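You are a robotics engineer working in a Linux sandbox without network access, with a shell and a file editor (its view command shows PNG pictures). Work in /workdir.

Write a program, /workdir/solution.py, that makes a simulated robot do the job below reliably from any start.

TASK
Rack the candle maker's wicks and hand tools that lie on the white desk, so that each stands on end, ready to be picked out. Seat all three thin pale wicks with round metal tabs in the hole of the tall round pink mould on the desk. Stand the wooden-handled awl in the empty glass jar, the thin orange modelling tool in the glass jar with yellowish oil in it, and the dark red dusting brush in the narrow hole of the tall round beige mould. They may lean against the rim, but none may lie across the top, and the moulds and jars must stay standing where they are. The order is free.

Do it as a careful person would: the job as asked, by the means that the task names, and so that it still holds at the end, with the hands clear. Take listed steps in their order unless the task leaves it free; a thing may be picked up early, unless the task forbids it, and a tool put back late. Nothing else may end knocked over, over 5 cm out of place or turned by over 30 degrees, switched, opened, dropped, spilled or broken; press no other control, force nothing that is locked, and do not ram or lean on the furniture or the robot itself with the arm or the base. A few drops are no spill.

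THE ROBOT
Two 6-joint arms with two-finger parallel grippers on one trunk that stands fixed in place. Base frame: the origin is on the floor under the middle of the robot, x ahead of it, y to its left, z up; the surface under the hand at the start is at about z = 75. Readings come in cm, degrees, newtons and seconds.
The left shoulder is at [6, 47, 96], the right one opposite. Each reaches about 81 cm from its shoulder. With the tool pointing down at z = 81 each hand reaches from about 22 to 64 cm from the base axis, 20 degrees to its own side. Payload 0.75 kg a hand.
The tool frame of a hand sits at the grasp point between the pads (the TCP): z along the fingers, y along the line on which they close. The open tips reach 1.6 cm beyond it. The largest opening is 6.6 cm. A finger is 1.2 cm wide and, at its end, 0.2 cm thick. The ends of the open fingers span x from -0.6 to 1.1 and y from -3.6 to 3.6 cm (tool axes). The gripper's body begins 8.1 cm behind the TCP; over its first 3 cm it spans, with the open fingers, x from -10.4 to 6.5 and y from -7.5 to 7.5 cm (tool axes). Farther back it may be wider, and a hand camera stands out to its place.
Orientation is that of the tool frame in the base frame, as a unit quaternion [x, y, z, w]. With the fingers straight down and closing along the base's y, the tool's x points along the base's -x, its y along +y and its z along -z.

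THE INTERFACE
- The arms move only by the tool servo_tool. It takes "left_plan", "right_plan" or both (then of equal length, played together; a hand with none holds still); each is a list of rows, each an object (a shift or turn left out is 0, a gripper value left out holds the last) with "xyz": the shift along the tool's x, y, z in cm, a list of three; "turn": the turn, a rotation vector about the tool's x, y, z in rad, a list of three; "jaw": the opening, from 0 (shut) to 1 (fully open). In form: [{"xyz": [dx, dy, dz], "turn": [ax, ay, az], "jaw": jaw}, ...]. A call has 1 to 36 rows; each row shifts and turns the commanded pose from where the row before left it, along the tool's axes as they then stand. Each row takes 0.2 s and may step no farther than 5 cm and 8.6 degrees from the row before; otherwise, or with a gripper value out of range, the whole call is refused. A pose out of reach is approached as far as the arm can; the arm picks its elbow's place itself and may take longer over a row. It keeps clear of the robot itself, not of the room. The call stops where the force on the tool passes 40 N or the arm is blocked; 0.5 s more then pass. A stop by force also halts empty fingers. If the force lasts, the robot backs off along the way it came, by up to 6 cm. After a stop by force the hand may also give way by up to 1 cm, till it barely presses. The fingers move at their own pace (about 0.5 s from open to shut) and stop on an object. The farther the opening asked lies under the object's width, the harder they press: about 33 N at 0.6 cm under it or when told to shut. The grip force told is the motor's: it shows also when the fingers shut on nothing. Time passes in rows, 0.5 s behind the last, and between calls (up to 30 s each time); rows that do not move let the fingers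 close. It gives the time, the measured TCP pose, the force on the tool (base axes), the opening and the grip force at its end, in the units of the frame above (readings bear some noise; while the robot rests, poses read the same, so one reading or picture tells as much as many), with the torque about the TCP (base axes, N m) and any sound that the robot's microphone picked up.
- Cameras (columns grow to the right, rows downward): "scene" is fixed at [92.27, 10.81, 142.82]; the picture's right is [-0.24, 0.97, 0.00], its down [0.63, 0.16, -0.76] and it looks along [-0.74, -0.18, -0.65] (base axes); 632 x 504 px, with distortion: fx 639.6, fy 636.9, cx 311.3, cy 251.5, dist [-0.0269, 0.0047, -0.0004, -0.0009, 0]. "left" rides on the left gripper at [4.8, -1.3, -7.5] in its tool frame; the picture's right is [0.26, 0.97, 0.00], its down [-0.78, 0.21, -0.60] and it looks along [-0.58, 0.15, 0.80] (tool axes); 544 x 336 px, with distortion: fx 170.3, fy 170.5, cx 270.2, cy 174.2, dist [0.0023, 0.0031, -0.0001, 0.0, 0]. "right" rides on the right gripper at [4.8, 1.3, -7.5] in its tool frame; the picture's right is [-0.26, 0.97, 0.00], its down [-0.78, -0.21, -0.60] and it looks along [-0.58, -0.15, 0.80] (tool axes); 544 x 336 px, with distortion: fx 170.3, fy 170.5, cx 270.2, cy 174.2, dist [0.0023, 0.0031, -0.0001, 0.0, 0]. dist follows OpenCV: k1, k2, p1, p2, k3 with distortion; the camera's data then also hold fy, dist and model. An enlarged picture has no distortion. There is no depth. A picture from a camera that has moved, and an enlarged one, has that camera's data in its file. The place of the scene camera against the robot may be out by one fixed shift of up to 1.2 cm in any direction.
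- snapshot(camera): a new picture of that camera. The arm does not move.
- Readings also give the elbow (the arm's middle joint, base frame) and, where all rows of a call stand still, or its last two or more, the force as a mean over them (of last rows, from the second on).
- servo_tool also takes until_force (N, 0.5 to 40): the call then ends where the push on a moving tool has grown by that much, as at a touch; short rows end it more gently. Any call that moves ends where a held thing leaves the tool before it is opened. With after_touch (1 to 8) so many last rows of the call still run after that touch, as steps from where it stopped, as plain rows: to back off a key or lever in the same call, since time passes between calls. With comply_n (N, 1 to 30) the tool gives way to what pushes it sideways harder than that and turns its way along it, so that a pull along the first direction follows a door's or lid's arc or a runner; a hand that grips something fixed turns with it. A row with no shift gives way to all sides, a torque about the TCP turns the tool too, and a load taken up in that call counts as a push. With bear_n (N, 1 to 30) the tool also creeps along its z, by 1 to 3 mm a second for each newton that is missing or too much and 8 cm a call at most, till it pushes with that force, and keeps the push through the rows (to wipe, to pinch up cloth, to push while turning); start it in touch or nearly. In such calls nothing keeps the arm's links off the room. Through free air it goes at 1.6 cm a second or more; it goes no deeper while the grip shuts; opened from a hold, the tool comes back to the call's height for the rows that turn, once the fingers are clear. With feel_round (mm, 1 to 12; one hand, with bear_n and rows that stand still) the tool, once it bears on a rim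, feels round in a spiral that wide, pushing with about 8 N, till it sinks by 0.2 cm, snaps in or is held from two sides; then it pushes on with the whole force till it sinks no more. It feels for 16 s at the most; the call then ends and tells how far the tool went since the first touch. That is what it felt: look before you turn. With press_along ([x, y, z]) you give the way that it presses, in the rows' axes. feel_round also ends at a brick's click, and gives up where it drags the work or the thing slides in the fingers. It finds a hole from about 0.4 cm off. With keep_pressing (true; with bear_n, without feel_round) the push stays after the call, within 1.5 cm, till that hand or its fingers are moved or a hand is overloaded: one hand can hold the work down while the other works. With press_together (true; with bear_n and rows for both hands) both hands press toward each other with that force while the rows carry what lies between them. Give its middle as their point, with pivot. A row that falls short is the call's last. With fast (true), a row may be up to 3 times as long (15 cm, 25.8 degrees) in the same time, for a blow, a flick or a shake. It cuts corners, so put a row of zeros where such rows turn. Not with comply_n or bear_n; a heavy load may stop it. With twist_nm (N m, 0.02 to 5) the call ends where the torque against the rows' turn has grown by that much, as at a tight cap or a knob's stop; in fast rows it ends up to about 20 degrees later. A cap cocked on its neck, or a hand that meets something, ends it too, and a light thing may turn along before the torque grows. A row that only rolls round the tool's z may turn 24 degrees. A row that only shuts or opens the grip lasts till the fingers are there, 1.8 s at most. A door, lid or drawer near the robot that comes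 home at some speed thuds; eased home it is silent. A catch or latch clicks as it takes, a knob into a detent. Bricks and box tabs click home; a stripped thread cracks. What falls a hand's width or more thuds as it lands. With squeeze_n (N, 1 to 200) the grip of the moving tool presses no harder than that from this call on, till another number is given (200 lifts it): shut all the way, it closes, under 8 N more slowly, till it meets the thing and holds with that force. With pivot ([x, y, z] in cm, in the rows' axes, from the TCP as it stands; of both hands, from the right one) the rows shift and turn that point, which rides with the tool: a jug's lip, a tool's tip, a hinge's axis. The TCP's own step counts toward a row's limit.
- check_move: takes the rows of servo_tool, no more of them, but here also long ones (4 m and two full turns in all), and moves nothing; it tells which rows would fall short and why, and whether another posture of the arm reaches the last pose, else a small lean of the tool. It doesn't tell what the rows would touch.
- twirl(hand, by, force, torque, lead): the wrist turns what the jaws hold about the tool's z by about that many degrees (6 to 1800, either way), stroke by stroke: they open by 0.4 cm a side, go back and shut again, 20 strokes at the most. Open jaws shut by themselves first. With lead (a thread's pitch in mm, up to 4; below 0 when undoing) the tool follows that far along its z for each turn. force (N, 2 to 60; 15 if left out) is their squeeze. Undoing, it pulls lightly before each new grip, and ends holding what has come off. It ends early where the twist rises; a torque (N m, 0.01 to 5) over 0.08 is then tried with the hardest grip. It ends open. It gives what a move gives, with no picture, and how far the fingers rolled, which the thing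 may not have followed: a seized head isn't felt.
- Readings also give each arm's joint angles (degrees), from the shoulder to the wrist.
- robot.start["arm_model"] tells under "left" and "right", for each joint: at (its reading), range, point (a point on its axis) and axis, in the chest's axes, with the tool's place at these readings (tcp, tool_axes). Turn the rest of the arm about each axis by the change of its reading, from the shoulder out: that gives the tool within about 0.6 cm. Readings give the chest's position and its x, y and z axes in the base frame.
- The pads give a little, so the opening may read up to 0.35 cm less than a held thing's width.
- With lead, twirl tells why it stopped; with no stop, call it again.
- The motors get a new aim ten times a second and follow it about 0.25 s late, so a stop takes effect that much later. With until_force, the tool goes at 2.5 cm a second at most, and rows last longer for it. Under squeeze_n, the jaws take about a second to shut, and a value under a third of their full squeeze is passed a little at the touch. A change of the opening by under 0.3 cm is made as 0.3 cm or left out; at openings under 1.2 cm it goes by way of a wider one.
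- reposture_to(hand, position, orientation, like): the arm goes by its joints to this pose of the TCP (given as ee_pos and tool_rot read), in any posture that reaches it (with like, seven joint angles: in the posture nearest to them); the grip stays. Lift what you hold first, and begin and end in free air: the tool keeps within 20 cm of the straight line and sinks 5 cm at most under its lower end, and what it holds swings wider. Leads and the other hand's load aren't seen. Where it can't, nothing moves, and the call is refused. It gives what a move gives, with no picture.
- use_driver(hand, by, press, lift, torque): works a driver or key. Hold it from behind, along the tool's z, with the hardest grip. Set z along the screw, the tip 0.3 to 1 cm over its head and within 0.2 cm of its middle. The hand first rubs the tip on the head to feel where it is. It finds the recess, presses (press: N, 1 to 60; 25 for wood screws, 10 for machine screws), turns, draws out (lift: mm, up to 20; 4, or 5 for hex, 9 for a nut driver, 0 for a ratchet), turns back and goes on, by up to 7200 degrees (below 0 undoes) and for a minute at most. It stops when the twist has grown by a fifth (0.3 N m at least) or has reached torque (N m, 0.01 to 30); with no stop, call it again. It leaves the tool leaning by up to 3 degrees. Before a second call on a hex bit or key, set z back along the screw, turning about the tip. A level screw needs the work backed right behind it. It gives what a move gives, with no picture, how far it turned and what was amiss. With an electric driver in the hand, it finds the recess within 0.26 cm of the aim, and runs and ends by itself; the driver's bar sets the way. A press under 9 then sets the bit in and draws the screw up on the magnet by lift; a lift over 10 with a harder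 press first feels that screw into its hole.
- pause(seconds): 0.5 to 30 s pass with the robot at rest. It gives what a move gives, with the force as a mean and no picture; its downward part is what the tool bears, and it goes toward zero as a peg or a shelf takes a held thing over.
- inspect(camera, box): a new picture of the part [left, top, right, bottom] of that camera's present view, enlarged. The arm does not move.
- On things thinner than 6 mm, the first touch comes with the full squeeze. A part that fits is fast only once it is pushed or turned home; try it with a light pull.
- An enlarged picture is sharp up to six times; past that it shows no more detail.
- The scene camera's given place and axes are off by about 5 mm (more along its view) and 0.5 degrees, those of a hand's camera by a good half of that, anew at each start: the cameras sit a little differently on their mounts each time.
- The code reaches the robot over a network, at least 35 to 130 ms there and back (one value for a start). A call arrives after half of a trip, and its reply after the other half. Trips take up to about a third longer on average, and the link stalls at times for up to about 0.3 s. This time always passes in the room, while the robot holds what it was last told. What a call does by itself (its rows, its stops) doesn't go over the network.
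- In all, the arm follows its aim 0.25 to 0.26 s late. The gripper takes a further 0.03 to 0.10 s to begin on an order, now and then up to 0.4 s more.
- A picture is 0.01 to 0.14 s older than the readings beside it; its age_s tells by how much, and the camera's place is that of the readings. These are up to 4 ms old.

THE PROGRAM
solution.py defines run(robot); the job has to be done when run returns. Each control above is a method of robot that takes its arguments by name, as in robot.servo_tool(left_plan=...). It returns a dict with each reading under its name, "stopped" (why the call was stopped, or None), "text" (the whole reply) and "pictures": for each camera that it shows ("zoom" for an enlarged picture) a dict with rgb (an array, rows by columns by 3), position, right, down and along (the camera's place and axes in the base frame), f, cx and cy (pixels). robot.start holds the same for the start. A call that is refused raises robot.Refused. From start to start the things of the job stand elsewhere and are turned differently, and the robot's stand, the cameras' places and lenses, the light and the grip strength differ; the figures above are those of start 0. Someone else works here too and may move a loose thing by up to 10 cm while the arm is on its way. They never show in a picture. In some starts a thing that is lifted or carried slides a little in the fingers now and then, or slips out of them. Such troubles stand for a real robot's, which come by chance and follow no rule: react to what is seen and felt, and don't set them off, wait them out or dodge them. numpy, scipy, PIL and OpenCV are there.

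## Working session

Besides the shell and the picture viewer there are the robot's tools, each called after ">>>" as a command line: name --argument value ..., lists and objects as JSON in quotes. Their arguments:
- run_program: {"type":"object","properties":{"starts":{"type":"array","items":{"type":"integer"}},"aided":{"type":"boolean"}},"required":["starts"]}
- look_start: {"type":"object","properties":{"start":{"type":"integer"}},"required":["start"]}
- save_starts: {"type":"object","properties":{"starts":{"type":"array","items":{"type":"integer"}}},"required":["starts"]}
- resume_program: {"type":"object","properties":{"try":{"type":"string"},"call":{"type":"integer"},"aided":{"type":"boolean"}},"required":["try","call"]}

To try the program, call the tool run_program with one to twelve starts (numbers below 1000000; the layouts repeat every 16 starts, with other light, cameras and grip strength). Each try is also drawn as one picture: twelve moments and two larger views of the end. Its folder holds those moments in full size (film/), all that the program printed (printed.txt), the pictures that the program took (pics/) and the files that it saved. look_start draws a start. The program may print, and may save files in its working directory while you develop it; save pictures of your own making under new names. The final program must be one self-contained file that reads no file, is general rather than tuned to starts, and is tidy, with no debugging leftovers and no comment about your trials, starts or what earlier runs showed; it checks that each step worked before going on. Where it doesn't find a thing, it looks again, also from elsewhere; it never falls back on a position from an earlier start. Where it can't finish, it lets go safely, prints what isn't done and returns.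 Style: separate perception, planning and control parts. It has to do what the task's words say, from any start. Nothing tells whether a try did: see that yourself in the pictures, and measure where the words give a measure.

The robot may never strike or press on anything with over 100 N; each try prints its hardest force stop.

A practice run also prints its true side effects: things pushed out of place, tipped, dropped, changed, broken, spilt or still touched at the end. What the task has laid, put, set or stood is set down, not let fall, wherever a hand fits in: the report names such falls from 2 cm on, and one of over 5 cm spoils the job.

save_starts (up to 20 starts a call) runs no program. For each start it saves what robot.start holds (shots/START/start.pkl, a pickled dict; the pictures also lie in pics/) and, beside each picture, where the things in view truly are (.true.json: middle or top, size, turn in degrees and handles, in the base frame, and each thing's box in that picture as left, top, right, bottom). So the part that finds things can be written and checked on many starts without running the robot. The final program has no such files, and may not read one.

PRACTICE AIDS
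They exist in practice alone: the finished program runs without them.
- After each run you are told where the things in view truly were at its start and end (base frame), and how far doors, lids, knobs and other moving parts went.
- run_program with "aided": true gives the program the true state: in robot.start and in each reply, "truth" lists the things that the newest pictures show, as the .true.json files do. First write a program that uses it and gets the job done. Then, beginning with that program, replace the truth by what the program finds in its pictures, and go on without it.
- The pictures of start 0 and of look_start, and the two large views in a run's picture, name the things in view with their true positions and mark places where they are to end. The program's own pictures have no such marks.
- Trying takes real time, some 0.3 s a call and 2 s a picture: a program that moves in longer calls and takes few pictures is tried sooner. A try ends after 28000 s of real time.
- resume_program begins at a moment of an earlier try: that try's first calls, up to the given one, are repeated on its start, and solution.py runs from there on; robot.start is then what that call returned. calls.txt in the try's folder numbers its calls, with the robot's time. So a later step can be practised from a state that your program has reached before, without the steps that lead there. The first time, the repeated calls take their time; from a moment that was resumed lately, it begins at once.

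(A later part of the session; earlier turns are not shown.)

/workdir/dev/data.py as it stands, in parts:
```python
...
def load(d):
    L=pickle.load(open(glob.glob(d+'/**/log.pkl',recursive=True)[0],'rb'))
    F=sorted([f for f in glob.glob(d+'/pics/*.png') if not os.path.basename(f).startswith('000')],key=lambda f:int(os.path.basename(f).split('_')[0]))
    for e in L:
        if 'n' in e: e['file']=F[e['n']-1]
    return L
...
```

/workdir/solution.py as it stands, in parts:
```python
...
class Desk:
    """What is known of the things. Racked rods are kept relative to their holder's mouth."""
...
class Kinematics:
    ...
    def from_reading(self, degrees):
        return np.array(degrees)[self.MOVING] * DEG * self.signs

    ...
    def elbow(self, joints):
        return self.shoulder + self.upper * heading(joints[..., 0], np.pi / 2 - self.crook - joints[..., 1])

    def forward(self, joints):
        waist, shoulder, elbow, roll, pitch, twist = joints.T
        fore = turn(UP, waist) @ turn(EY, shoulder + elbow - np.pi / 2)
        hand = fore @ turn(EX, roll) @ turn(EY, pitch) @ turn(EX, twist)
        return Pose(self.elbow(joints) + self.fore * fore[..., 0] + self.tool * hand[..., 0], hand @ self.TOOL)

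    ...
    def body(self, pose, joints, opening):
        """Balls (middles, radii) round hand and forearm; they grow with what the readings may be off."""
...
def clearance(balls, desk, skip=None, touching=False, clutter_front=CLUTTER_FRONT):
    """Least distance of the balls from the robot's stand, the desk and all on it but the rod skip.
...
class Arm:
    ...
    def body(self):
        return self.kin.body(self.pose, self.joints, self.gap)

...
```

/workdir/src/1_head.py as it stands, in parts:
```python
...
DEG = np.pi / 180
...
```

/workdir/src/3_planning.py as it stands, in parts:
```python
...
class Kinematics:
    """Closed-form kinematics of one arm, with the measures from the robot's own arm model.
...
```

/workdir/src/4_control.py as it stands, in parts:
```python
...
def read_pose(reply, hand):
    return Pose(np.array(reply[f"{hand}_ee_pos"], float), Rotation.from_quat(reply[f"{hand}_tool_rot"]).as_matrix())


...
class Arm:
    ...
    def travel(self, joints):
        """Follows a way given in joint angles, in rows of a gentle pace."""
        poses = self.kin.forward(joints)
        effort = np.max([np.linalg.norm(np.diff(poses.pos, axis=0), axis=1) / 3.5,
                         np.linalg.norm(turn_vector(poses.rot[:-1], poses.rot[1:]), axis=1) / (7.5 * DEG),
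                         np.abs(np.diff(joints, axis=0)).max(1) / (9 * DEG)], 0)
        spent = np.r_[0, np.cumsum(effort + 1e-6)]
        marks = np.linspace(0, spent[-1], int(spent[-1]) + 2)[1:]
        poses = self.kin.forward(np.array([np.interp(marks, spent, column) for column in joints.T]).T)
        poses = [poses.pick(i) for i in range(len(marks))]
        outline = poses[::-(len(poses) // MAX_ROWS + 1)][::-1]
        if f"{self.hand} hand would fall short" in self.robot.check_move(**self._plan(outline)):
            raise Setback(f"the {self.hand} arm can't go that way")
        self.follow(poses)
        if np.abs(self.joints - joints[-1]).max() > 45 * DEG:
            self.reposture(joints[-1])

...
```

```bash
cd /workdir && awk '/RACK modelling/{p=1} p' runs/033_start301/out.txt | grep -v "  nb" | sed 's/survey \([a-z]*\) p \([0-9.]*\) \(\[[^]]*\]\).*|/survey \1 \3 |/; s/hand would fall short//; s/the arm can.t take that pose from this posture/NOPOSE/; s/another posture of the arm reaches the last pose/OTHER/' | cut -c1-210 | awk 'NR<42 || /RACK|File|Refused|jaws/'; echo ------; grep -E "RACK|seating|survey|Trying|NOPIN|CHECK|REPOS|measured" runs/033_start315/out.txt | sed 's/survey \([a-z]*\) p \([0-9.]*\) \(\[[^]]*\]\).*|/survey \1 \3 |/' | cut -c1-150 | head -30
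```

```text
 194 c264 RACK modelling tool [ 32.83 -10.99  75.45] 0.5 left [10.2 -1.  25.   0. ] [-64.  49.  58.  -5.  48.  12.]
 194 c265 CHECK left : row 15, 16, 17, 18, 19, 20 (row 15: joint 2 at its end (1 is at the shoulder); short by 1.5 cm and 3.0 degrees; no clear posture reaches the last pose from here)
Trying again: the left arm can't go that way
 194 c266 CHECK left : row 15, 16, 17, 18 (row 15: joint 6 at its end (1 is at the shoulder); short by 0.8 cm and 6.0 degrees; OTHER)
 199 c279 survey scene [41.7 23.7] | m 1.05 [ 33. -11.] b 0.66 [ 41. -31.]
 199 c279 RACK modelling tool [ 32.87 -11.03  75.45] 1.4 right [10.2  1.  25.   0. ] [ 62.  40.  76. -18.  83. -40.]
 206 c284   close 1.04 [ 1.64 -0.54] 7.3
 207 c287   close 1.04 [-0.19 -0.09] 0.0
 211 c293   close 1.01 [0.09 0.32] 0.0
 216 c299   feel True [-0.15  0.12  0.54]
 217 c300   jaws 2.45 -> 0.81
 219 c301   seating 0.9 [ 52.  50.  53. -52.  27.  90.] [-0.8   1.39 -6.1 ] away [-0.83 -0.45  0.33]
 224 c306     held 0.79 [ 1.09 -0.33  0.57] pin s 0.75 0.1 r-0
 226 c308 CHECK left : row 28, 29, 30, 31, 32, 33 (row 28: joint 6 at its end (1 is at the shoulder); short by 0.8 cm and 4.0 degrees; no clear posture reaches the last pose from here; it does with the tool tur
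Trying again: the left arm can't go that way
 226 c309 CHECK left : row 22, 23, 24 (row 22: joint 6 at its end (1 is at the shoulder); short by 1.0 cm and 9.0 degrees; OTHER)
 232 c324 survey scene [43.1 23.2] | b 0.67 [ 44. -30.]
 232 c324   seating 0.9 [ 52.  50.  54. 128. -27. -90.] [-0.8   1.39 -6.1 ] away [-0.83 -0.45  0.33]
 238 c327     held 0.77 [ 0.99 -0.57  0.55] pin s 0.75 0.2 r0
 240 c329 CHECK left : row 8, 9, 10, 11, 12, 13 (row 8: joint 2 at its end (1 is at the shoulder); short by 3.0 cm and 4.0 degrees; no clear posture reaches the last pose from here)
Trying again: the left arm can't go that way
 240 c330 CHECK left : row 15, 16, 17, 18, 19, 20, 21, 28, 29, 30 (row 15: joint 5 at its end (1 is at the shoulder); short by 0.5 cm and 1.0 degrees; OTHER)
 246 c345 survey scene [43.2 23.2] | b 0.65 [ 42. -31.] a 0.64 [26.  1.]
 246 c345   seating 1.1 [ 52.  45.  77.  -2. -22. -22.] [ 1.6 -0.  -6.1] away [-0.57 -0.76  0.33]
 252 c348     held 0.75 [ 1.25 -0.41  0.88] pin s 0.76 0.0 r0
 254 c350 CHECK left : row 7, 8, 9, 10, 11, 12, 13, 14, 15, 16, 17, 18, 19, 20, 21, 22, 23, 24 (row 7: joint 5 at its end (1 is at the shoulder); short by 1.4 cm and 10.0 degrees; no clear posture reaches the l
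Trying again: the left arm can't go that way
 254 c351 CHECK left : row 17, 18, 19, 20, 21, 22, 23, 24, 25, 26, 33, 34, 35 (row 17: joint 5 at its end (1 is at the shoulder); short by 1.4 cm and 6.0 degrees; no clear posture reaches the last pose from her
 260 c366 survey scene [43.2 23.2] | b 0.67 [ 42. -31.] a 0.62 [27.  3.]
 260 c366   seating 1.1 [  56.   47.   69. -103.   31.  141.] [ 0.   1.6 -6.1] away [-0.86 -0.39  0.33]
 266 c369     held 0.80 [ 0.81 -0.25  0.22] pin s 0.70 0.1 r0
 268 c371 CHECK left : row 3, 4, 5, 6, 7, 8, 9, 10, 11, 12, 13, 14, 15, 16, 17, 18, 19, 20, 21, 22, 23, 24 (row 3: joint 5 at its end (1 is at the shoulder); short by 0.8 cm and 14.0 degrees; no clear posture r
Trying again: the left arm can't go that way
 268 c372 CHECK left : row 3, 4, 5, 6, 7, 8, 9, 10, 11, 12, 13, 14, 15, 16, 17, 18, 19, 20, 21, 22, 23, 24, 25, 28, 29, 30, 31, 32, 33 (row 3: joint 5 at its end (1 is at the shoulder); short by 1.4 cm and 16.0
 273 c387 survey scene [43.3 23.1] | b 0.67 [ 42. -31.] a 0.65 [26.  1.]
 273 c387   seating 1.2 [ 56.  47.  69.  77. -31. -39.] [ 0.   1.6 -6.1] away [-0.86 -0.39  0.33]
 279 c390     held 0.71 [ 1.37 -0.73  1.48] pin s 0.71 0.0 r0
 281 c392 CHECK left : row 3, 4, 5, 6, 7, 8, 9, 10, 11, 12, 13, 14, 15, 16, 17, 18, 19, 20, 21, 22, 23, 24, 25, 26, 27, 28, 29, 30, 31, 32, 33, 34, 35 (row 3: joint 5 at its end (1 is at the shoulder); short by
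Trying again: the left arm can't go that way
 281 c393 CHECK left : row 1, 2, 3, 4, 5, 6, 7, 8, 9, 10, 11, 12, 13, 14, 15, 16, 17, 18, 19, 20, 21, 22, 23, 24, 25, 26, 27, 28, 29, 30, 31, 32, 33, 34, 35, 36 (row 1: the arm would meet the robot's body; shor
 286 c408 survey scene [43.2 23.1] | b 0.66 [ 42. -31.] a 0.64 [26.  1.]
 302 c422   jaws 0.81 -> 2.41
 311 c442 RACK modelling tool [ 34.52 -11.91  75.45] 1.9 left [10.2  1.  25.   5. ] [ -61.   53.   51.  -12.   53. -163.]
 315 c457 RACK modelling tool [ 34.49 -11.84  75.45] 3.0 right [10.2 -1.  32.   0. ] [ 61.  44.  71. -22.  89. 139.]
 332 c477   jaws 2.35 -> 0.83
  File "solution.py", line 1813, in run
  File "solution.py", line 1675, in run
  File "solution.py", line 1727, in <lambda>
  File "solution.py", line 1789, in _
    def _(g,s,x): L('RACK',x.rod.kind.name,x.rod.middle,'%.1f'%x.cost,x.hand,x.style,(x.joints/DEG).round());g(s,x)
  File "solution.py", line 1642, in rack
  File "solution.py", line 1599, in seat
  File "solution.py", line 1727, in <lambda>
  File "solution.py", line 1779, in _
  File "solution.py", line 1551, in measure
  File "solution.py", line 1376, in watch
  File "solution.py", line 1345, in go_to
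  File "solution.py", line 1274, in travel
  File "solution.py", line 1701, in call
Refused: row 30 goes too far
------
   4 c16 survey scene [53.9 26.3] | b 1.09 [ 37. -19.] a 1.06 [30. -1.] m 1.04 [49.  5.] w 0.91 [31. 26.] w 0.88 [31. 34.] w 0.86 [41. 18.]
   4 c16 RACK wick [30.97 25.62 75.32] 1.5 left [7.8 1.  0.  0. ] [-41.   9. 124.   0.  47. 139.]
  28 c35   seating 0.6 [-39.  33. 120. -41. -71.  17.] [ 0.33 -0.56 -3.9 ] away [-0.94  0.    0.33]
  39 c45   measured rough [-0.02 -0.94  2.68] doubt 0.28 mis 0.2 tilt 1.7 
  47 c57   measured fine [ 0.27 -0.44  0.95] doubt 0.17 mis 0.0 tilt 0.9 
  70 c90 survey scene [54.8 25.8] | b 1.09 [ 38. -19.] a 1.06 [31. -1.] m 1.04 [50.  4.] w 0.89 [32. 33.] w 0.87 [42. 17.]
  70 c90 RACK wick [31.9  33.17 75.32] 5.6 left [7.8 1.  0.  0. ] [-28.   4. 131.   0.  44. 151.]
  94 c109   seating 4.3 [-36.  31. 126. -38. -74.  14.] [ 0.    0.65 -3.9 ] away [-0.94 -0.    0.33]
  99 c112 REPOSTURE
Trying again: the left arm fell short of its aim
 103 c126 survey scene [54.5 25.4] | b 1.09 [ 37. -20.] a 1.05 [31. -2.] m 1.04 [49.  4.] w 0.86 [42. 17.]
 103 c126   seating 4.4 [ -43.   35.  116.  120.   77. -155.] [ 0.    0.65 -3.9 ] away [-0.91 -0.24  0.33]
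 115 c136   measured rough [-1.56  2.17  2.21] doubt 0.28 mis 0.2 tilt 2.1 
 123 c147   measured fine [-0.07  0.64  1.02] doubt 0.17 mis 0.1 tilt 0.4 
 147 c181 survey scene [54.5 25.8] | b 1.09 [ 37. -19.] a 1.06 [31. -1.] m 1.04 [49.  4.] w 0.85 [42. 17.]
 147 c181 RACK modelling tool [49.49  4.18 75.45] 1.0 left [10.2  1.  25.   0. ] [-52.  50.  56.  24.  62. 113.]
 173 c205   seating 0.0 [-47.  39.  62.  40.  69. -70.] [-1.6 -0.  -6.1] away [-0.88 -0.35  0.33]
 184 c217   measured rough [-0.47  0.98  2.  ] doubt 0.37 mis 0.3 tilt 25.4 
 193 c230   measured fine [-0.34  0.62  0.3 ] doubt 0.36 mis 0.1 tilt 26.6 
 219 c270 survey scene [54.7 25.4] | b 1.09 [ 38. -20.] a 1.05 [31. -2.] w 0.85 [42. 17.]
 219 c270 RACK awl [30.9  -1.74 75.76] 0.9 right [10.6  1.  10.   0. ] [ 62.  48.  56.  -2.  85. -12.]
 243 c294   seating 0.0 [ 53.  35.  76. 122. -49. -94.] [-1.6 -0.  -6.1] away [-0.94  0.    0.33]
 256 c306   measured rough [0.37 1.22 3.9 ] doubt 0.60 mis 0.2 tilt 27.2 
 277 c331   measured fine [ 0.13 -0.7   0.62] doubt 0.59 mis 0.1 tilt 25.9 
 306 c372 survey scene [54.  25.1] | b 1.10 [ 37. -20.] w 0.86 [42. 16.]
 306 c372 RACK brush [ 36.9  -19.84  75.53] 0.6 right [ 8.6 -1.  18.   0. ] [  37.   31.   89.    9.   76. -155.]
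 333 c398   seating 0.0 [ 40.  28.  95. -78.  33. -80.] [-0.2 -0.  -2.6] away [-0.94  0.    0.33]
 341 c410   measured rough [1.   0.69 2.9 ] doubt 0.24 mis 0.1 tilt 13.5 
 349 c422   measured fine [-0.02  0.25  0.98] doubt 0.25 mis 0.1 tilt 12.6 
 372 c453 survey scene [54.4 24.9] | w 0.87 [42. 16.]
```

```bash
cd /workdir && grep -B26 -m1 "RACK modelling" runs/033_start301/out.txt | sed 's/hand would fall short//; s/the arm can.t take that pose from this posture/NOPOSE/; s/another posture of the arm reaches the last pose/OTHER/' | cut -c1-250; sed -n 232,270p runs/033_start301/calls.txt | tr '\n' ';'; echo; grep -B8 -A3 "no longer" runs/033_start315/out.txt | cut -c1-150
```

```text
 134 c172   close 0.75 [ 1.27 -1.33] -2.7
 135 c175   close 0.65 [-0.04  0.05] -0.3
 136 c177     nb pink mould s 0.94 0.2 r-0
 140 c182   close 0.63 [ 1.15 -0.09] -0.2
 145 c188   feel True [-0.24  0.28  0.04]
 146 c189   jaws 1.43 -> 0.1
 148 c190   seating 6.3 [-67.  33. 120. -81. -89.  26.] [-0.56 -0.33 -3.9 ] away [-0.91 -0.24  0.33]
 148 c190   TIGHT left 8.6 3.9 3.9 apart 35.9 held 0.2
 155 c193     nb pink mould s 0.94 0.2 r-0
 155 c194     nb jar with oil s 0.81 0.1 r-0
 155 c195     held 0.92 [ 1.17 -0.74  0.65] pin s 0.95 0.1 r-0
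 160 c202     held 0.91 [-0.39 -0.26 -0.39] pin r 0.91 2.7 r0
 160 c202   measured rough [-1.18 -2.93  3.14] doubt 0.27 mis 0.4 tilt 0.8 
 168 c210     tab 0.96 [-0.04  0.09 -0.1 ] pin s 0.93 0.1 r-0
 168 c214     tab 0.81 [0.07 0.2  0.26] pin r 0.95 3.6 r-5
 168 c214   measured fine [-0.52  0.24  0.76] doubt 0.17 mis 0.0 tilt 0.4 
 172 c219     tab 0.95 [-0.09 -0.08  0.09] pin s 0.87 0.1 r-0
 172 c223     tab 0.82 [-0.14 -0.04  0.04] pin r 0.90 3.2 r-0
 172 c223   measured fine [-0.63 -0.82  0.92] doubt 0.17 mis 0.1 tilt 2.0 
 182 c236   feel False [ 0.09 -0.03  0.13]
 183 c237   jaws 0.1 -> 0.8
 184 c238   TIGHT left -1.2 -1.2 13.8 apart 19.9 held 9.0
 184 c239 CHECK left : row 17, 18, 19, 20, 21, 22, 23, 24, 25 (row 17: joint 6 at its end (1 is at the shoulder); short by 0.6 cm and 3.0 degrees; OTHER)
 186 c248   standing 3/3 views 2 0.99 [ 0.3 -0.1  1.1] t3 0.68 [-1.4  0.5  0.7] t23 0.52 [ 0.1 -2.2  0.5] t27
 186 c249 CHECK left : row 22, 23, 24, 25, 26, 27, 28, 29 (row 22: joint 6 at its end (1 is at the shoulder); short by 0.1 cm and 3.0 degrees; OTHER)
 194 c264 survey scene p 0.76 [41.8 23.7] b 0.94 [ 47.4 -16.2] j 0.82 [53.  10.7] e 0.77 [51.3 -0.3] | m 1.05 [ 33. -11.] b 0.67 [ 41. -31.]
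 194 c264 RACK modelling tool [ 32.83 -10.99  75.45] 0.5 left [10.2 -1.  25.   0. ] [-64.  49.  58.  -5.  48.  12.]
232 178.9 s servo_tool;233 179.6 s servo_tool;234 180.4 s servo_tool;235 181.1 s servo_tool;236 181.9 s servo_tool;237 183.3 s servo_tool;238 184.2 s servo_tool;239 184.3 s check_move;240 185.1 s servo_tool;241 185.9 s servo_tool;242 186.0 s inspect;243 186.1 s snapshot;244 186.2 s inspect;245 186.4 s snapshot;246 186.4 s inspect;247 189.3 s check_move;248 190.1 s servo_tool;249 191.0 s servo_tool;250 191.1 s check_move;251 194.5 s servo_tool;252 194.5 s inspect;253 194.6 s inspect;254 194.6 s inspect;255 194.7 s inspect;256 194.7 s inspect;257 194.8 s inspect;258 194.8 s inspect;259 194.9 s inspect;260 194.9 s inspect;261 197.1 s check_move;262 197.2 s check_move;263 198.0 s servo_tool;264 198.8 s servo_tool;265 198.9 s inspect;266 198.9 s inspect;267 199.0 s inspect;268 199.0 s inspect;269 199.1 s inspect;270 199.2 s inspect;
 379 c458   close 0.78 [0.2  0.61] 6.3
 380 c460     nb pink mould s 0.97 0.0 r0
 384 c465   close 0.68 [ 0.3  -0.02] -0.2
 392 c474   feel True [-0.01 -0.02  0.03]
 393 c475   jaws 1.48 -> 0.08
 395 c476   seating 10.4 [ -2.  46. 106.  56. -87. -24.] [ 0.56  0.32 -3.9 ] away [-0.47  0.82  0.33]
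 400 c479     nb jar with oil s 0.92 0.0 r-0
 400 c480   NOPIN s 0.15 0.3 r0
Trying again: the pink mould is no longer seen in its place
 406 c494 survey scene p 1.01 [54.6 25.5] b 0.86 [ 55.3 -18.7] j 0.91 [50.1 13. ] e 0.80 [47.3 -6.7] |
 406 c494   seating 10.4 [  -2.   46.  106. -124.   87.  156.] [ 0.56  0.32 -3.9 ] away [-0.47  0.82  0.33]
 415 c497   NOPIN s 0.16 0.3 r0
```

View /workdir/runs/033_start301/film.png

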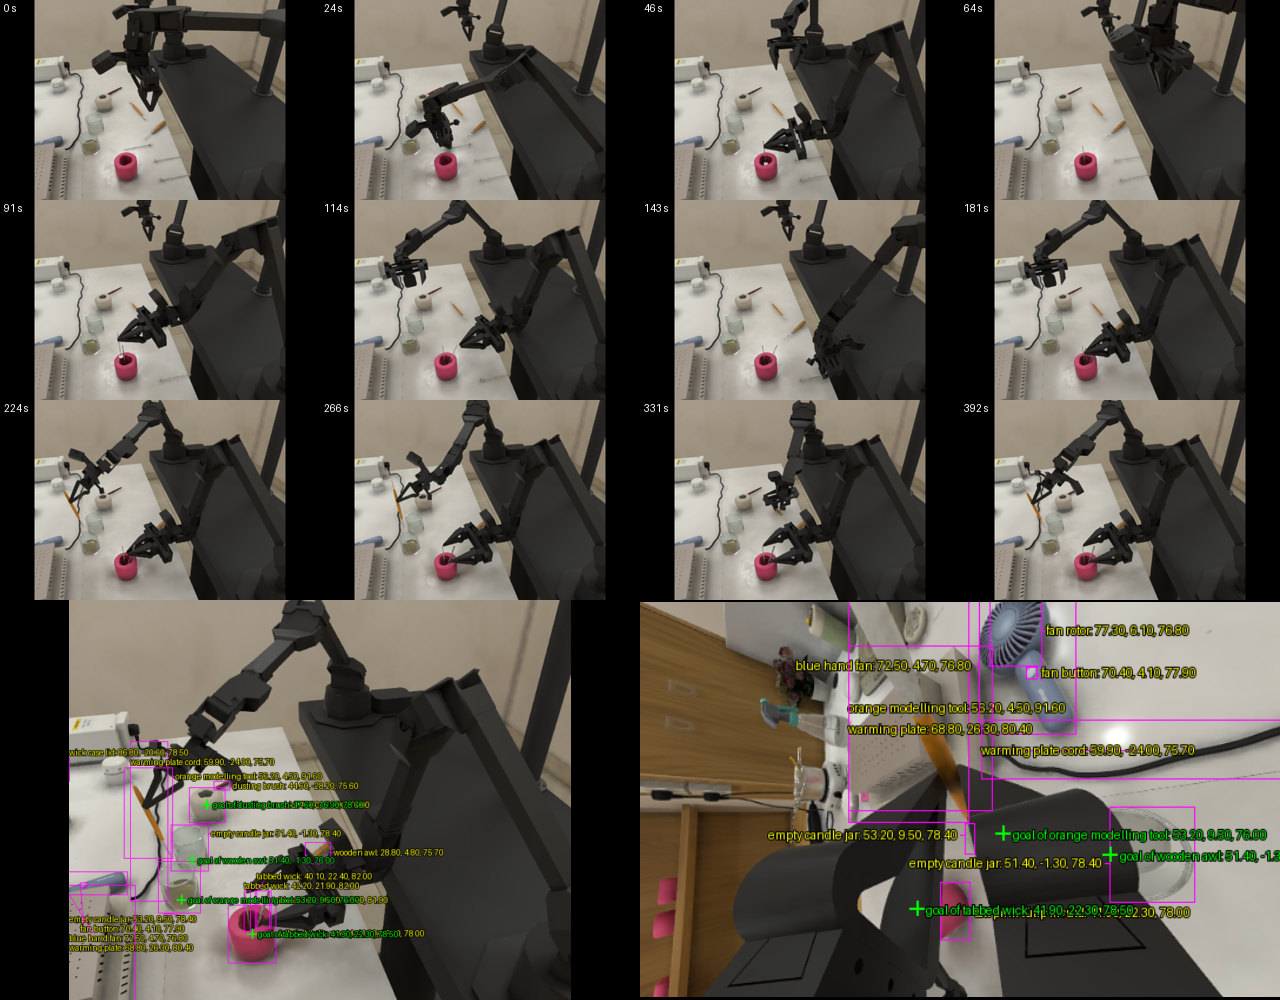

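```bash
cd /workdir && cat src/1_head.py src/2_perception.py src/3_planning.py src/4_control.py > solution.py && cat >> solution.py <<'E'
import pickle
def run(robot):
    np.set_printoptions(precision=2,suppress=True)
    def show(t,r): print(t,r['left_ee_pos'],r['left_joint angles'],r['stopped'],[(k,v) for k,v in r.items() if 'reach' in k or 'short' in k])
    show('start',robot.start);p=read_pose(robot.start,'left')
    def rows(by,n): return [{'xyz':(np.array(by)/n@p.rot).tolist()}]*n
    for by in([-3,0,0],[-3,0,1],[-3,0,2],[-3,0,3],[-3,0,5],[0,0,-3],[0,0,6]):
        print(by,robot.check_move(left_plan=rows(by,12))['text'][:260].replace('\n',' '))
    r=robot.servo_tool(left_plan=rows([-5.5,-1.4,2],7));show('back',r)
    r=robot.servo_tool(left_plan=[{},{}]);show('zero',r)
    try: r=robot.reposture_to(hand='left',position=r['left_ee_pos'],orientation=r['left_tool_rot'],like=r['left_joint angles']);show('rep',r)
    except robot.Refused as e: print('refused',e)
    r=robot.servo_tool(left_plan=rows([0,0,6],6));show('up6',r)
    print('arm_model' in robot.start)
E
python - <<'E'
exec(open('/workdir/dev/lib.py').read())
st=pickle.load(open(sorted(glob.glob('/workdir/shots/*/start.pkl'))[0],'rb'))
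k=Kinematics(st,'left');print(k.tool,k.fore,k.upper,k.low/DEG,k.high/DEG)
E
```

```text
19.981543984387198 29.996669815164484 30.583168573579815 [-175. -104.    2. -175. -105. -175.] [175.  70. 178. 175. 126. 175.]
```

>>> resume_program --try "033_start301" --call 237

```text
start 301: the program ran to its end; ended at 187 s after 11 calls; force stops 0; side effects: none; picture: runs/034_start301/film.png
truly, at the start (base frame, cm): tabbed wick middle [27.0, 20.0, 75.3], turned -90.0 degrees; tall pink tulip mould middle [41.9, 22.3, 78.0], turned 168.0 degrees; tabbed wick middle [37.0, 12.0, 75.4], turned -90.0 degrees; tabbed wick middle [27.0, 28.0, 75.3], turned -90.0 degrees; wooden awl middle [28.8, 4.8, 75.7], turned 39.0 degrees; empty candle jar middle [51.4, -1.3, 78.4], turned 7.0 degrees; orange modelling tool middle [33.1, -11.1, 75.5], turned -73.0 degrees; empty candle jar middle [53.2, 9.5, 78.4], turned 85.0 degrees; dusting brush middle [44.6, -28.2, 75.6], turned 38.0 degrees; tall rosebud mould middle [47.6, -16.9, 78.0], turned -92.0 degrees; warming plate middle [68.8, 26.3, 80.4], turned -88.0 degrees
truly, at the end (base frame, cm): tabbed wick middle [40.5, 22.6, 81.9], turned 142.0 degrees; tall pink tulip mould middle [41.9, 22.3, 78.0], turned 168.0 degrees; tabbed wick middle [42.2, 21.9, 82.0], turned -116.0 degrees; tabbed wick middle [40.1, 22.3, 82.0], turned -142.0 degrees; wooden awl middle [28.8, 4.8, 75.7], turned 39.0 degrees; empty candle jar middle [51.4, -1.3, 78.4], turned 7.0 degrees; orange modelling tool middle [33.1, -11.1, 75.5], turned -73.0 degrees; empty candle jar middle [53.2, 9.5, 78.4], turned 85.0 degrees; dusting brush middle [44.6, -28.2, 75.6], turned 38.0 degrees; tall rosebud mould middle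 [47.6, -16.9, 78.0], turned -92.0 degrees; fan button middle [70.4, 4.1, 77.9], slid to -0.0 (shut 0.0, open 0.2); warming plate middle [68.8, 26.3, 80.4], turned -88.0 degrees; blue hand fan middle [72.5, 4.7, 76.8], turned -74.0 degrees; warming plate cord middle [59.9, -24.0, 75.7]; grey petal veiner middle [70.4, 48.5, 76.4], turned -83.0 degrees
truly, parts that move: fan button slides from 0 (shut) to 2 (open) mm: -0 at the start, -0 to -0 on the way, -0 at the end; fan rotor turns from 0 (shut) to 360 (open) degrees: 0 at the start, 0 to 0 on the way, 0 at the end
start [39.85, 22.9, 85.12] [63.5, 45.0, 0.0, 120.7, 78.4, -90.5, -12.2] None []
[-3, 0, 0] every row is in reach
[-3, 0, 1] left hand would fall short: row 4, 8 (row 4: the arm would meet the robot's body; short by 0.3 cm and 0.0 degrees; no clear posture reaches the last pose from here; it does with the tool turned by [-2.0, 10.0, -11.0] degrees about the base axes)
[-3, 0, 2] left hand would fall short: row 6, 8, 10, 11 (row 6: the arm would meet the robot's body; short by 0.3 cm and 0.0 degrees; another posture of the arm reaches the last pose)
[-3, 0, 3] left hand would fall short: row 5, 6, 7, 8, 9, 10, 11, 12 (row 5: the arm would meet the robot's body; short by 0.3 cm and 0.0 degrees; another posture of the arm reaches the last pose)
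[-3, 0, 5] every row is in reach
[0, 0, -3] every row is in reach
[0, 0, 6] every row is in reach
back [39.38, 22.66, 85.04] [64.5, 45.0, 0.0, 120.7, 79.4, -90.5, -12.2] None [('left hand out of reach, approached as far as the arm can', "row 2 (row 2: the arm would meet the robot's body; short by 0.9 cm and 0.0 degrees)")]
zero [39.37, 22.66, 85.03] [64.5, 45.0, 0.0, 120.7, 79.4, -90.5, -12.2] None []
refused it found no way there; nothing moved
up6 [39.15, 22.75, 90.34] [64.7, 34.9, 0.0, 124.3, 79.6, -89.7, -19.4] None []
True
```

```bash
cd /workdir && cp tmp/final_v1.py solution.py && ls runs | tail -3 && diff -rq src src_bak4; cat dev/edit.py; python - <<'E'
exec(open('/workdir/dev/lib.py').read())
np.set_printoptions(precision=2,suppress=True)
st=pickle.load(open(sorted(glob.glob('/workdir/shots/*/start.pkl'))[0],'rb'))
k=Kinematics(st,'left')
for rd in ([63.5, 45.0, 0.0, 120.7, 78.4, -90.5, -12.2],[64.5, 45.0, 0.0, 120.7, 79.4, -90.5, -12.2],[64.7, 34.9, 0.0, 124.3, 79.6, -89.7, -19.4]):
    q=k.from_reading(rd);p=k.forward(q);w=p.pos-k.tool*p.rot[:,2]
    print('tcp',p.pos,'wrist',w,'elbow',k.elbow(q),'room',clearance(k.body(p,q,0.8),Desk()),'x',p.rot[:,0],'z',p.rot[:,2])
E
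```

```text
033_start314
033_start315
034_start301
Files src/2_perception.py and src_bak4/2_perception.py differ
Files src/3_planning.py and src_bak4/3_planning.py differ
Files src/5_job.py and src_bak4/5_job.py differ
import re
def sub(f,old,new):
    p='/workdir/'+f;s=open(p).read();assert s.count(old)==1,(f,s.count(old),old[:60]);open(p,'w').write(s.replace(old,new))
def block(f,start,end,new):
    p='/workdir/'+f;s=open(p).read();assert s.count(start)==1,(f,s.count(start),start);a=s.index(start);b=s.index(end,a+len(start)) if end else len(s);open(p,'w').write(s[:a]+new+s[b:])
H,P,N,C,J,D='src/1_head.py','src/2_perception.py','src/3_planning.py','src/4_control.py','src/5_job.py','dev/debug.py'
tcp [39.88 22.9  85.09] wrist [20.65 17.62 83.93] elbow [ 17.34  24.25 113.  ] room -0.6219548543401465 x [ 0.06 -0.02 -1.  ] z [0.96 0.26 0.06]
tcp [39.38 22.64 85.01] wrist [20.13 17.37 83.93] elbow [ 16.95  24.05 113.  ] room -1.144481181366445 x [ 0.06 -0.02 -1.  ] z [0.96 0.26 0.05]
tcp [39.2  22.75 90.34] wrist [19.97 17.44 89.15] elbow [ 15.42  27.07 117.19] room 2.48958645251044 x [ 0.06 -0.   -1.  ] z [0.96 0.27 0.06]
```

```bash
cd /workdir && grep -E "RACK|survey|seating|TIGHT|feel|close" runs/033_start307/out.txt | cut -c1-150 | sed -n 18,60p; echo ----; grep -B7 "passed its" runs/033_start305/out.txt runs/033_start314/out.txt | cut -d/ -f3- | cut -c1-150
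```

```text
 149 c177   close 0.63 [-0.5  -0.81] 3.7
 154 c184   close 0.68 [0.29 0.3 ] 0.2
 160 c190   feel True [-0.02  0.08 -0.  ]
 162 c192   seating 3.1 [-46.  26. 132. -49. -72.  17.] [-0.32  0.56 -3.9 ] away [-0.94  0.    0.33]
 192 c225   feel False [ 0.1  -0.06  0.02]
 208 c247 survey scene p 0.98 [50.6 24.6] b 0.93 [ 45.4 -12.1] j 0.95 [58.4  4.4] e 0.83 [49.6 -0.3] | b 1.05 [ 45. -30.] m 1.04 [ 37. -10.] a 1.04 [3
 208 c247 RACK modelling tool [36.8  -9.73 75.45] 1.6 left [10.2 -1.  32.   0. ] [-56.  50.  59. -25.  47.  49.]
 217 c252   close 0.75 [-0.89 -1.12] 1.7
 218 c255   close 0.71 [0.  0.1] 0.3
 222 c263   close 0.95 [ 0.38 -0.55] 0.3
 226 c267   feel True [0.13 0.02 0.62]
 229 c269   seating 0.6 [ -41.   43.   55.  -15.   42. -128.] [ 0.8   1.39 -6.1 ] away [-0.53  0.78  0.33]
 264 c310   feel False [ 0.07 -0.02  0.21]
 276 c332 survey scene p 0.98 [50.1 24.6] b 0.93 [ 45. -12.] j 0.87 [58.   4.5] e 0.82 [49.2 -0.3] | b 1.06 [ 45. -30.] a 1.03 [37.  5.]
 276 c332 RACK awl [37.45  5.46 75.76] 0.8 left [10.6 -1.  18.  -5. ] [-46.  47.  61. -17.  81. 135.]
 286 c337   close 1.02 [-0.46 -0.69] 2.7
 291 c346   close 0.96 [-0.74 -0.1 ] -0.3
 297 c352   feel True [0.01 0.01 0.46]
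 300 c354   seating 0.3 [-57.  46.  54.  39.  45. 142.] [-0.8   1.39 -6.1 ] away [-0.88  0.34  0.33]
 335 c402   feel False [ 0.15 -0.1  -0.24]
 356 c432 survey scene p 0.99 [49.9 24.6] b 0.94 [ 44.8 -12.1] j 0.86 [57.9  4.5] e 0.79 [48.1  0.6] | b 1.06 [ 44. -30.]
 356 c432 RACK brush [ 44.4  -30.15  75.53] 0.9 right [ 8.6 -1.  10.   0. ] [ 23.  18. 110.   3.  42. -14.]
 362 c437   close 0.85 [ 0.68 -0.11] -2.7
 367 c444   close 0.98 [0.14 0.15] 0.0
 373 c451   feel True [-0.01 -0.07  0.12]
 376 c453   seating 0.1 [ 60.  39.  79. -66.  78. -64.] [-0.17  0.1  -2.6 ] away [-0.82  0.47  0.33]
 403 c486   feel False [-0.    0.05  0.21]
 418 c509 survey scene p 0.98 [49.4 25.1] b 0.83 [ 44.4 -11.5] j 0.86 [57.3  5. ] e 0.78 [47.5  1.2] |
----
out.txt-   4 c15 survey scene p 1.03 [41.3 20.6] b 0.94 [ 39.4 -16.6] j 0.87 [54.  15.4] e 0.88 [46.4  3.7] | b 1.06 [ 28. -34.] m 1.05 [ 27. -12.] a 
out.txt-   4 c15 RACK wick [25.9  27.64 75.32] 2.9 left [7.8 1.  5.  0. ] [-47.  -0. 137.   6.  40. 128.]
out.txt-  12 c20   close 0.61 [1.01 0.21] -2.8
out.txt-  14 c23   close 0.61 [-0.09  0.03] -0.3
out.txt-  14 c25     nb pink mould s 0.99 0.1 r-0
out.txt-  18 c30   close 0.67 [ 0.55 -0.15] 0.5
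out.txt-  22 c36   feel True [-0.14  0.1  -0.01]
out.txt:Trying again: stopped in row 1 (left hand): the force on the tool passed its limit at 40 N (the readings are from after the stop); the command
--
out.txt- 250 c304   close 0.71 [0.2  1.49] -1.7
out.txt- 251 c307   close 0.80 [ 0.01 -0.31] -0.7
out.txt- 252 c309     nb beige mould s 0.89 0.1 r0
out.txt- 252 c310     nb jar with oil s 0.80 0.1 r0
out.txt- 252 c311     nb empty jar s 0.86 0.0 r0
out.txt- 255 c315   close 0.90 [ 0.07 -0.07] -0.7
out.txt- 260 c321   feel True [-0.16  0.17  0.13]
out.txt:Trying again: stopped in row 1 (left hand): the force on the tool passed its limit at 40 N (the readings are from after the stop); the command
```

```bash
cd /workdir && cat src/4_control.py
```

```text
# ======================================================================================
# Control
# ======================================================================================

MAX_ROWS = 36


def read_pose(reply, hand):
    return Pose(np.array(reply[f"{hand}_ee_pos"], float), Rotation.from_quat(reply[f"{hand}_tool_rot"]).as_matrix())


def turn_vector(a, b):
    """The rotation vector from the axes a to b, in the axes a."""
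    return Rotation.from_matrix(np.swapaxes(a, -1, -2) @ b).as_rotvec()


class Arm:
    """Moves one arm. Rows build on the commanded pose, which the soft joints trail, so that pose
    is kept beside the measured one."""

    def __init__(self, robot, hand):
        self.robot, self.hand = robot, hand
        self.kin = Kinematics(robot.start, hand)
        self.reply = robot.start
        self.command = self.pose

    @property
    def pose(self):
        return read_pose(self.reply, self.hand)

    @property
    def joints(self):
        return self.kin.from_reading(self.reply[f"{self.hand}_joint angles"])

    @property
    def gap(self):
        return self.reply[f"{self.hand}_finger_gap"]

    @property
    def holding(self):
        """Whether something keeps the shut jaws apart."""
        return self.gap > 0.03

    @property
    def push(self):
        return self.reply[f"{self.hand}_ft_force"][2]

    @property
    def eye(self):
        return self.pose.pos + self.pose.rot @ self.kin.camera

    def body(self):
        return self.kin.body(self.pose, self.joints, self.gap)

    def _call(self, control, **arguments):
        try:
            self.reply = control(**arguments)
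        except self.robot.Refused as refusal:
            raise Setback(str(refusal)) from refusal
        if self.reply["stopped"]:
            self.command = self.pose
            raise Setback(self.reply["stopped"])

    def _plan(self, poses):
        rows = [{"xyz": ((b.pos - a.pos) @ a.rot).tolist(), "turn": turn_vector(a.rot, b.rot).tolist()}
                for a, b in zip([self.command] + poses, poses)]
        return {f"{self.hand}_plan": rows}

    def follow(self, poses):
        """Commands the poses one after the other, a row each."""
        for first in range(0, len(poses), MAX_ROWS):
            part = poses[first:first + MAX_ROWS]
            self._call(self.robot.servo_tool, **self._plan(part))
            self.command, pose = part[-1], self.pose
            if (np.linalg.norm(pose.pos - self.command.pos) > 5.5
                    or np.linalg.norm(turn_vector(pose.rot, self.command.rot)) > 12 * DEG):
                self.reposture(self.joints)
                raise Setback(f"the {self.hand} arm fell short of its aim")

    def shift(self, by, rot=None, step=2.0):
        """Moves the commanded pose along a straight line, and turns it to rot."""
        start = self.command
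        twist = turn_vector(start.rot, start.rot if rot is None else rot)
        rows = int(max(np.linalg.norm(by) / step, np.linalg.norm(twist) / (6 * DEG))) + 1
        self.follow([Pose(start.pos + share * by, start.rot @ turn(twist, share))
                     for share in np.arange(1, rows + 1) / rows])

    def move(self, pose, step=2.0):
        self.shift(pose.pos - self.command.pos, pose.rot, step)

    def settle(self, target, point=np.zeros(3), within=0.12, tries=3):
        """Brings a point of the tool to the target by its readings, making up for friction and sag."""
        for _ in range(tries):
            error = target - self.pose.pos - self.pose.rot @ point
            if np.linalg.norm(error * [1, 1, 0.5]) < within:
                return
            self.shift(error, step=1.0)

    def travel(self, joints):
        """Follows a way given in joint angles, in rows of a gentle pace."""
        poses = self.kin.forward(joints)
        effort = np.max([np.linalg.norm(np.diff(poses.pos, axis=0), axis=1) / 3.5,
                         np.linalg.norm(turn_vector(poses.rot[:-1], poses.rot[1:]), axis=1) / (7.5 * DEG),
                         np.abs(np.diff(joints, axis=0)).max(1) / (9 * DEG)], 0)
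        spent = np.r_[0, np.cumsum(effort + 1e-6)]
        marks = np.linspace(0, spent[-1], int(spent[-1]) + 2)[1:]
        poses = self.kin.forward(np.array([np.interp(marks, spent, column) for column in joints.T]).T)
        poses = [poses.pick(i) for i in range(len(marks))]
        outline = poses[::-(len(poses) // MAX_ROWS + 1)][::-1]
        if f"{self.hand} hand would fall short" in self.robot.check_move(**self._plan(outline)):
            raise Setback(f"the {self.hand} arm can't go that way")
        self.follow(poses)
        if np.abs(self.joints - joints[-1]).max() > 45 * DEG:
            self.reposture(joints[-1])

    def reposture(self, joints):
        pose = self.kin.forward(joints)
        self._call(self.robot.reposture_to, hand=self.hand, position=pose.pos.tolist(),
                   orientation=Rotation.from_matrix(pose.rot).as_quat().tolist(), like=self.kin.to_reading(joints))
        self.command = pose

    def commanded_joints(self):
        return min((self.kin.inverse(self.command, bend) for bend in (1, -1)),
                   key=lambda joints: np.abs(joints - self.joints).sum())

    def set_jaws(self, opening, wait=0):
        self._call(self.robot.servo_tool, **{f"{self.hand}_plan": [{"jaw": opening / FULL_OPENING}] + [{}] * wait})

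    def feel_down(self, target, beyond, point=np.zeros(3), step=0.25):
        """Lowers a point of the tool in steps over the target, at most so far beyond it. Tells
        whether it met something on the way; the hand then rests on that without pressing."""
        def place():
            return self.pose.pos + self.pose.rot @ point

        def lead():
            return self.command.pos - self.pose.pos

        stalls, free_lead = 0, lead()
        while place()[2] > target[2] - beyond + step / 2:
            before, push = place(), self.push
            self.shift(0.5 * level(target - before) - step * UP)
            headway = (before[2] - place()[2]) / step
            stalls = stalls + 1 if headway < 0.25 else 0
            pressing = self.push > (10 if stalls > 1 else max(push + 6, 12) if headway < 0.7 else 22)
            if pressing or lead()[2] < min(free_lead[2], 0) - 1.6:
                self.shift(free_lead - lead() + 0.15 * UP)
                return True
            if headway > 0.8:
                free_lead = lead()
        return False
```

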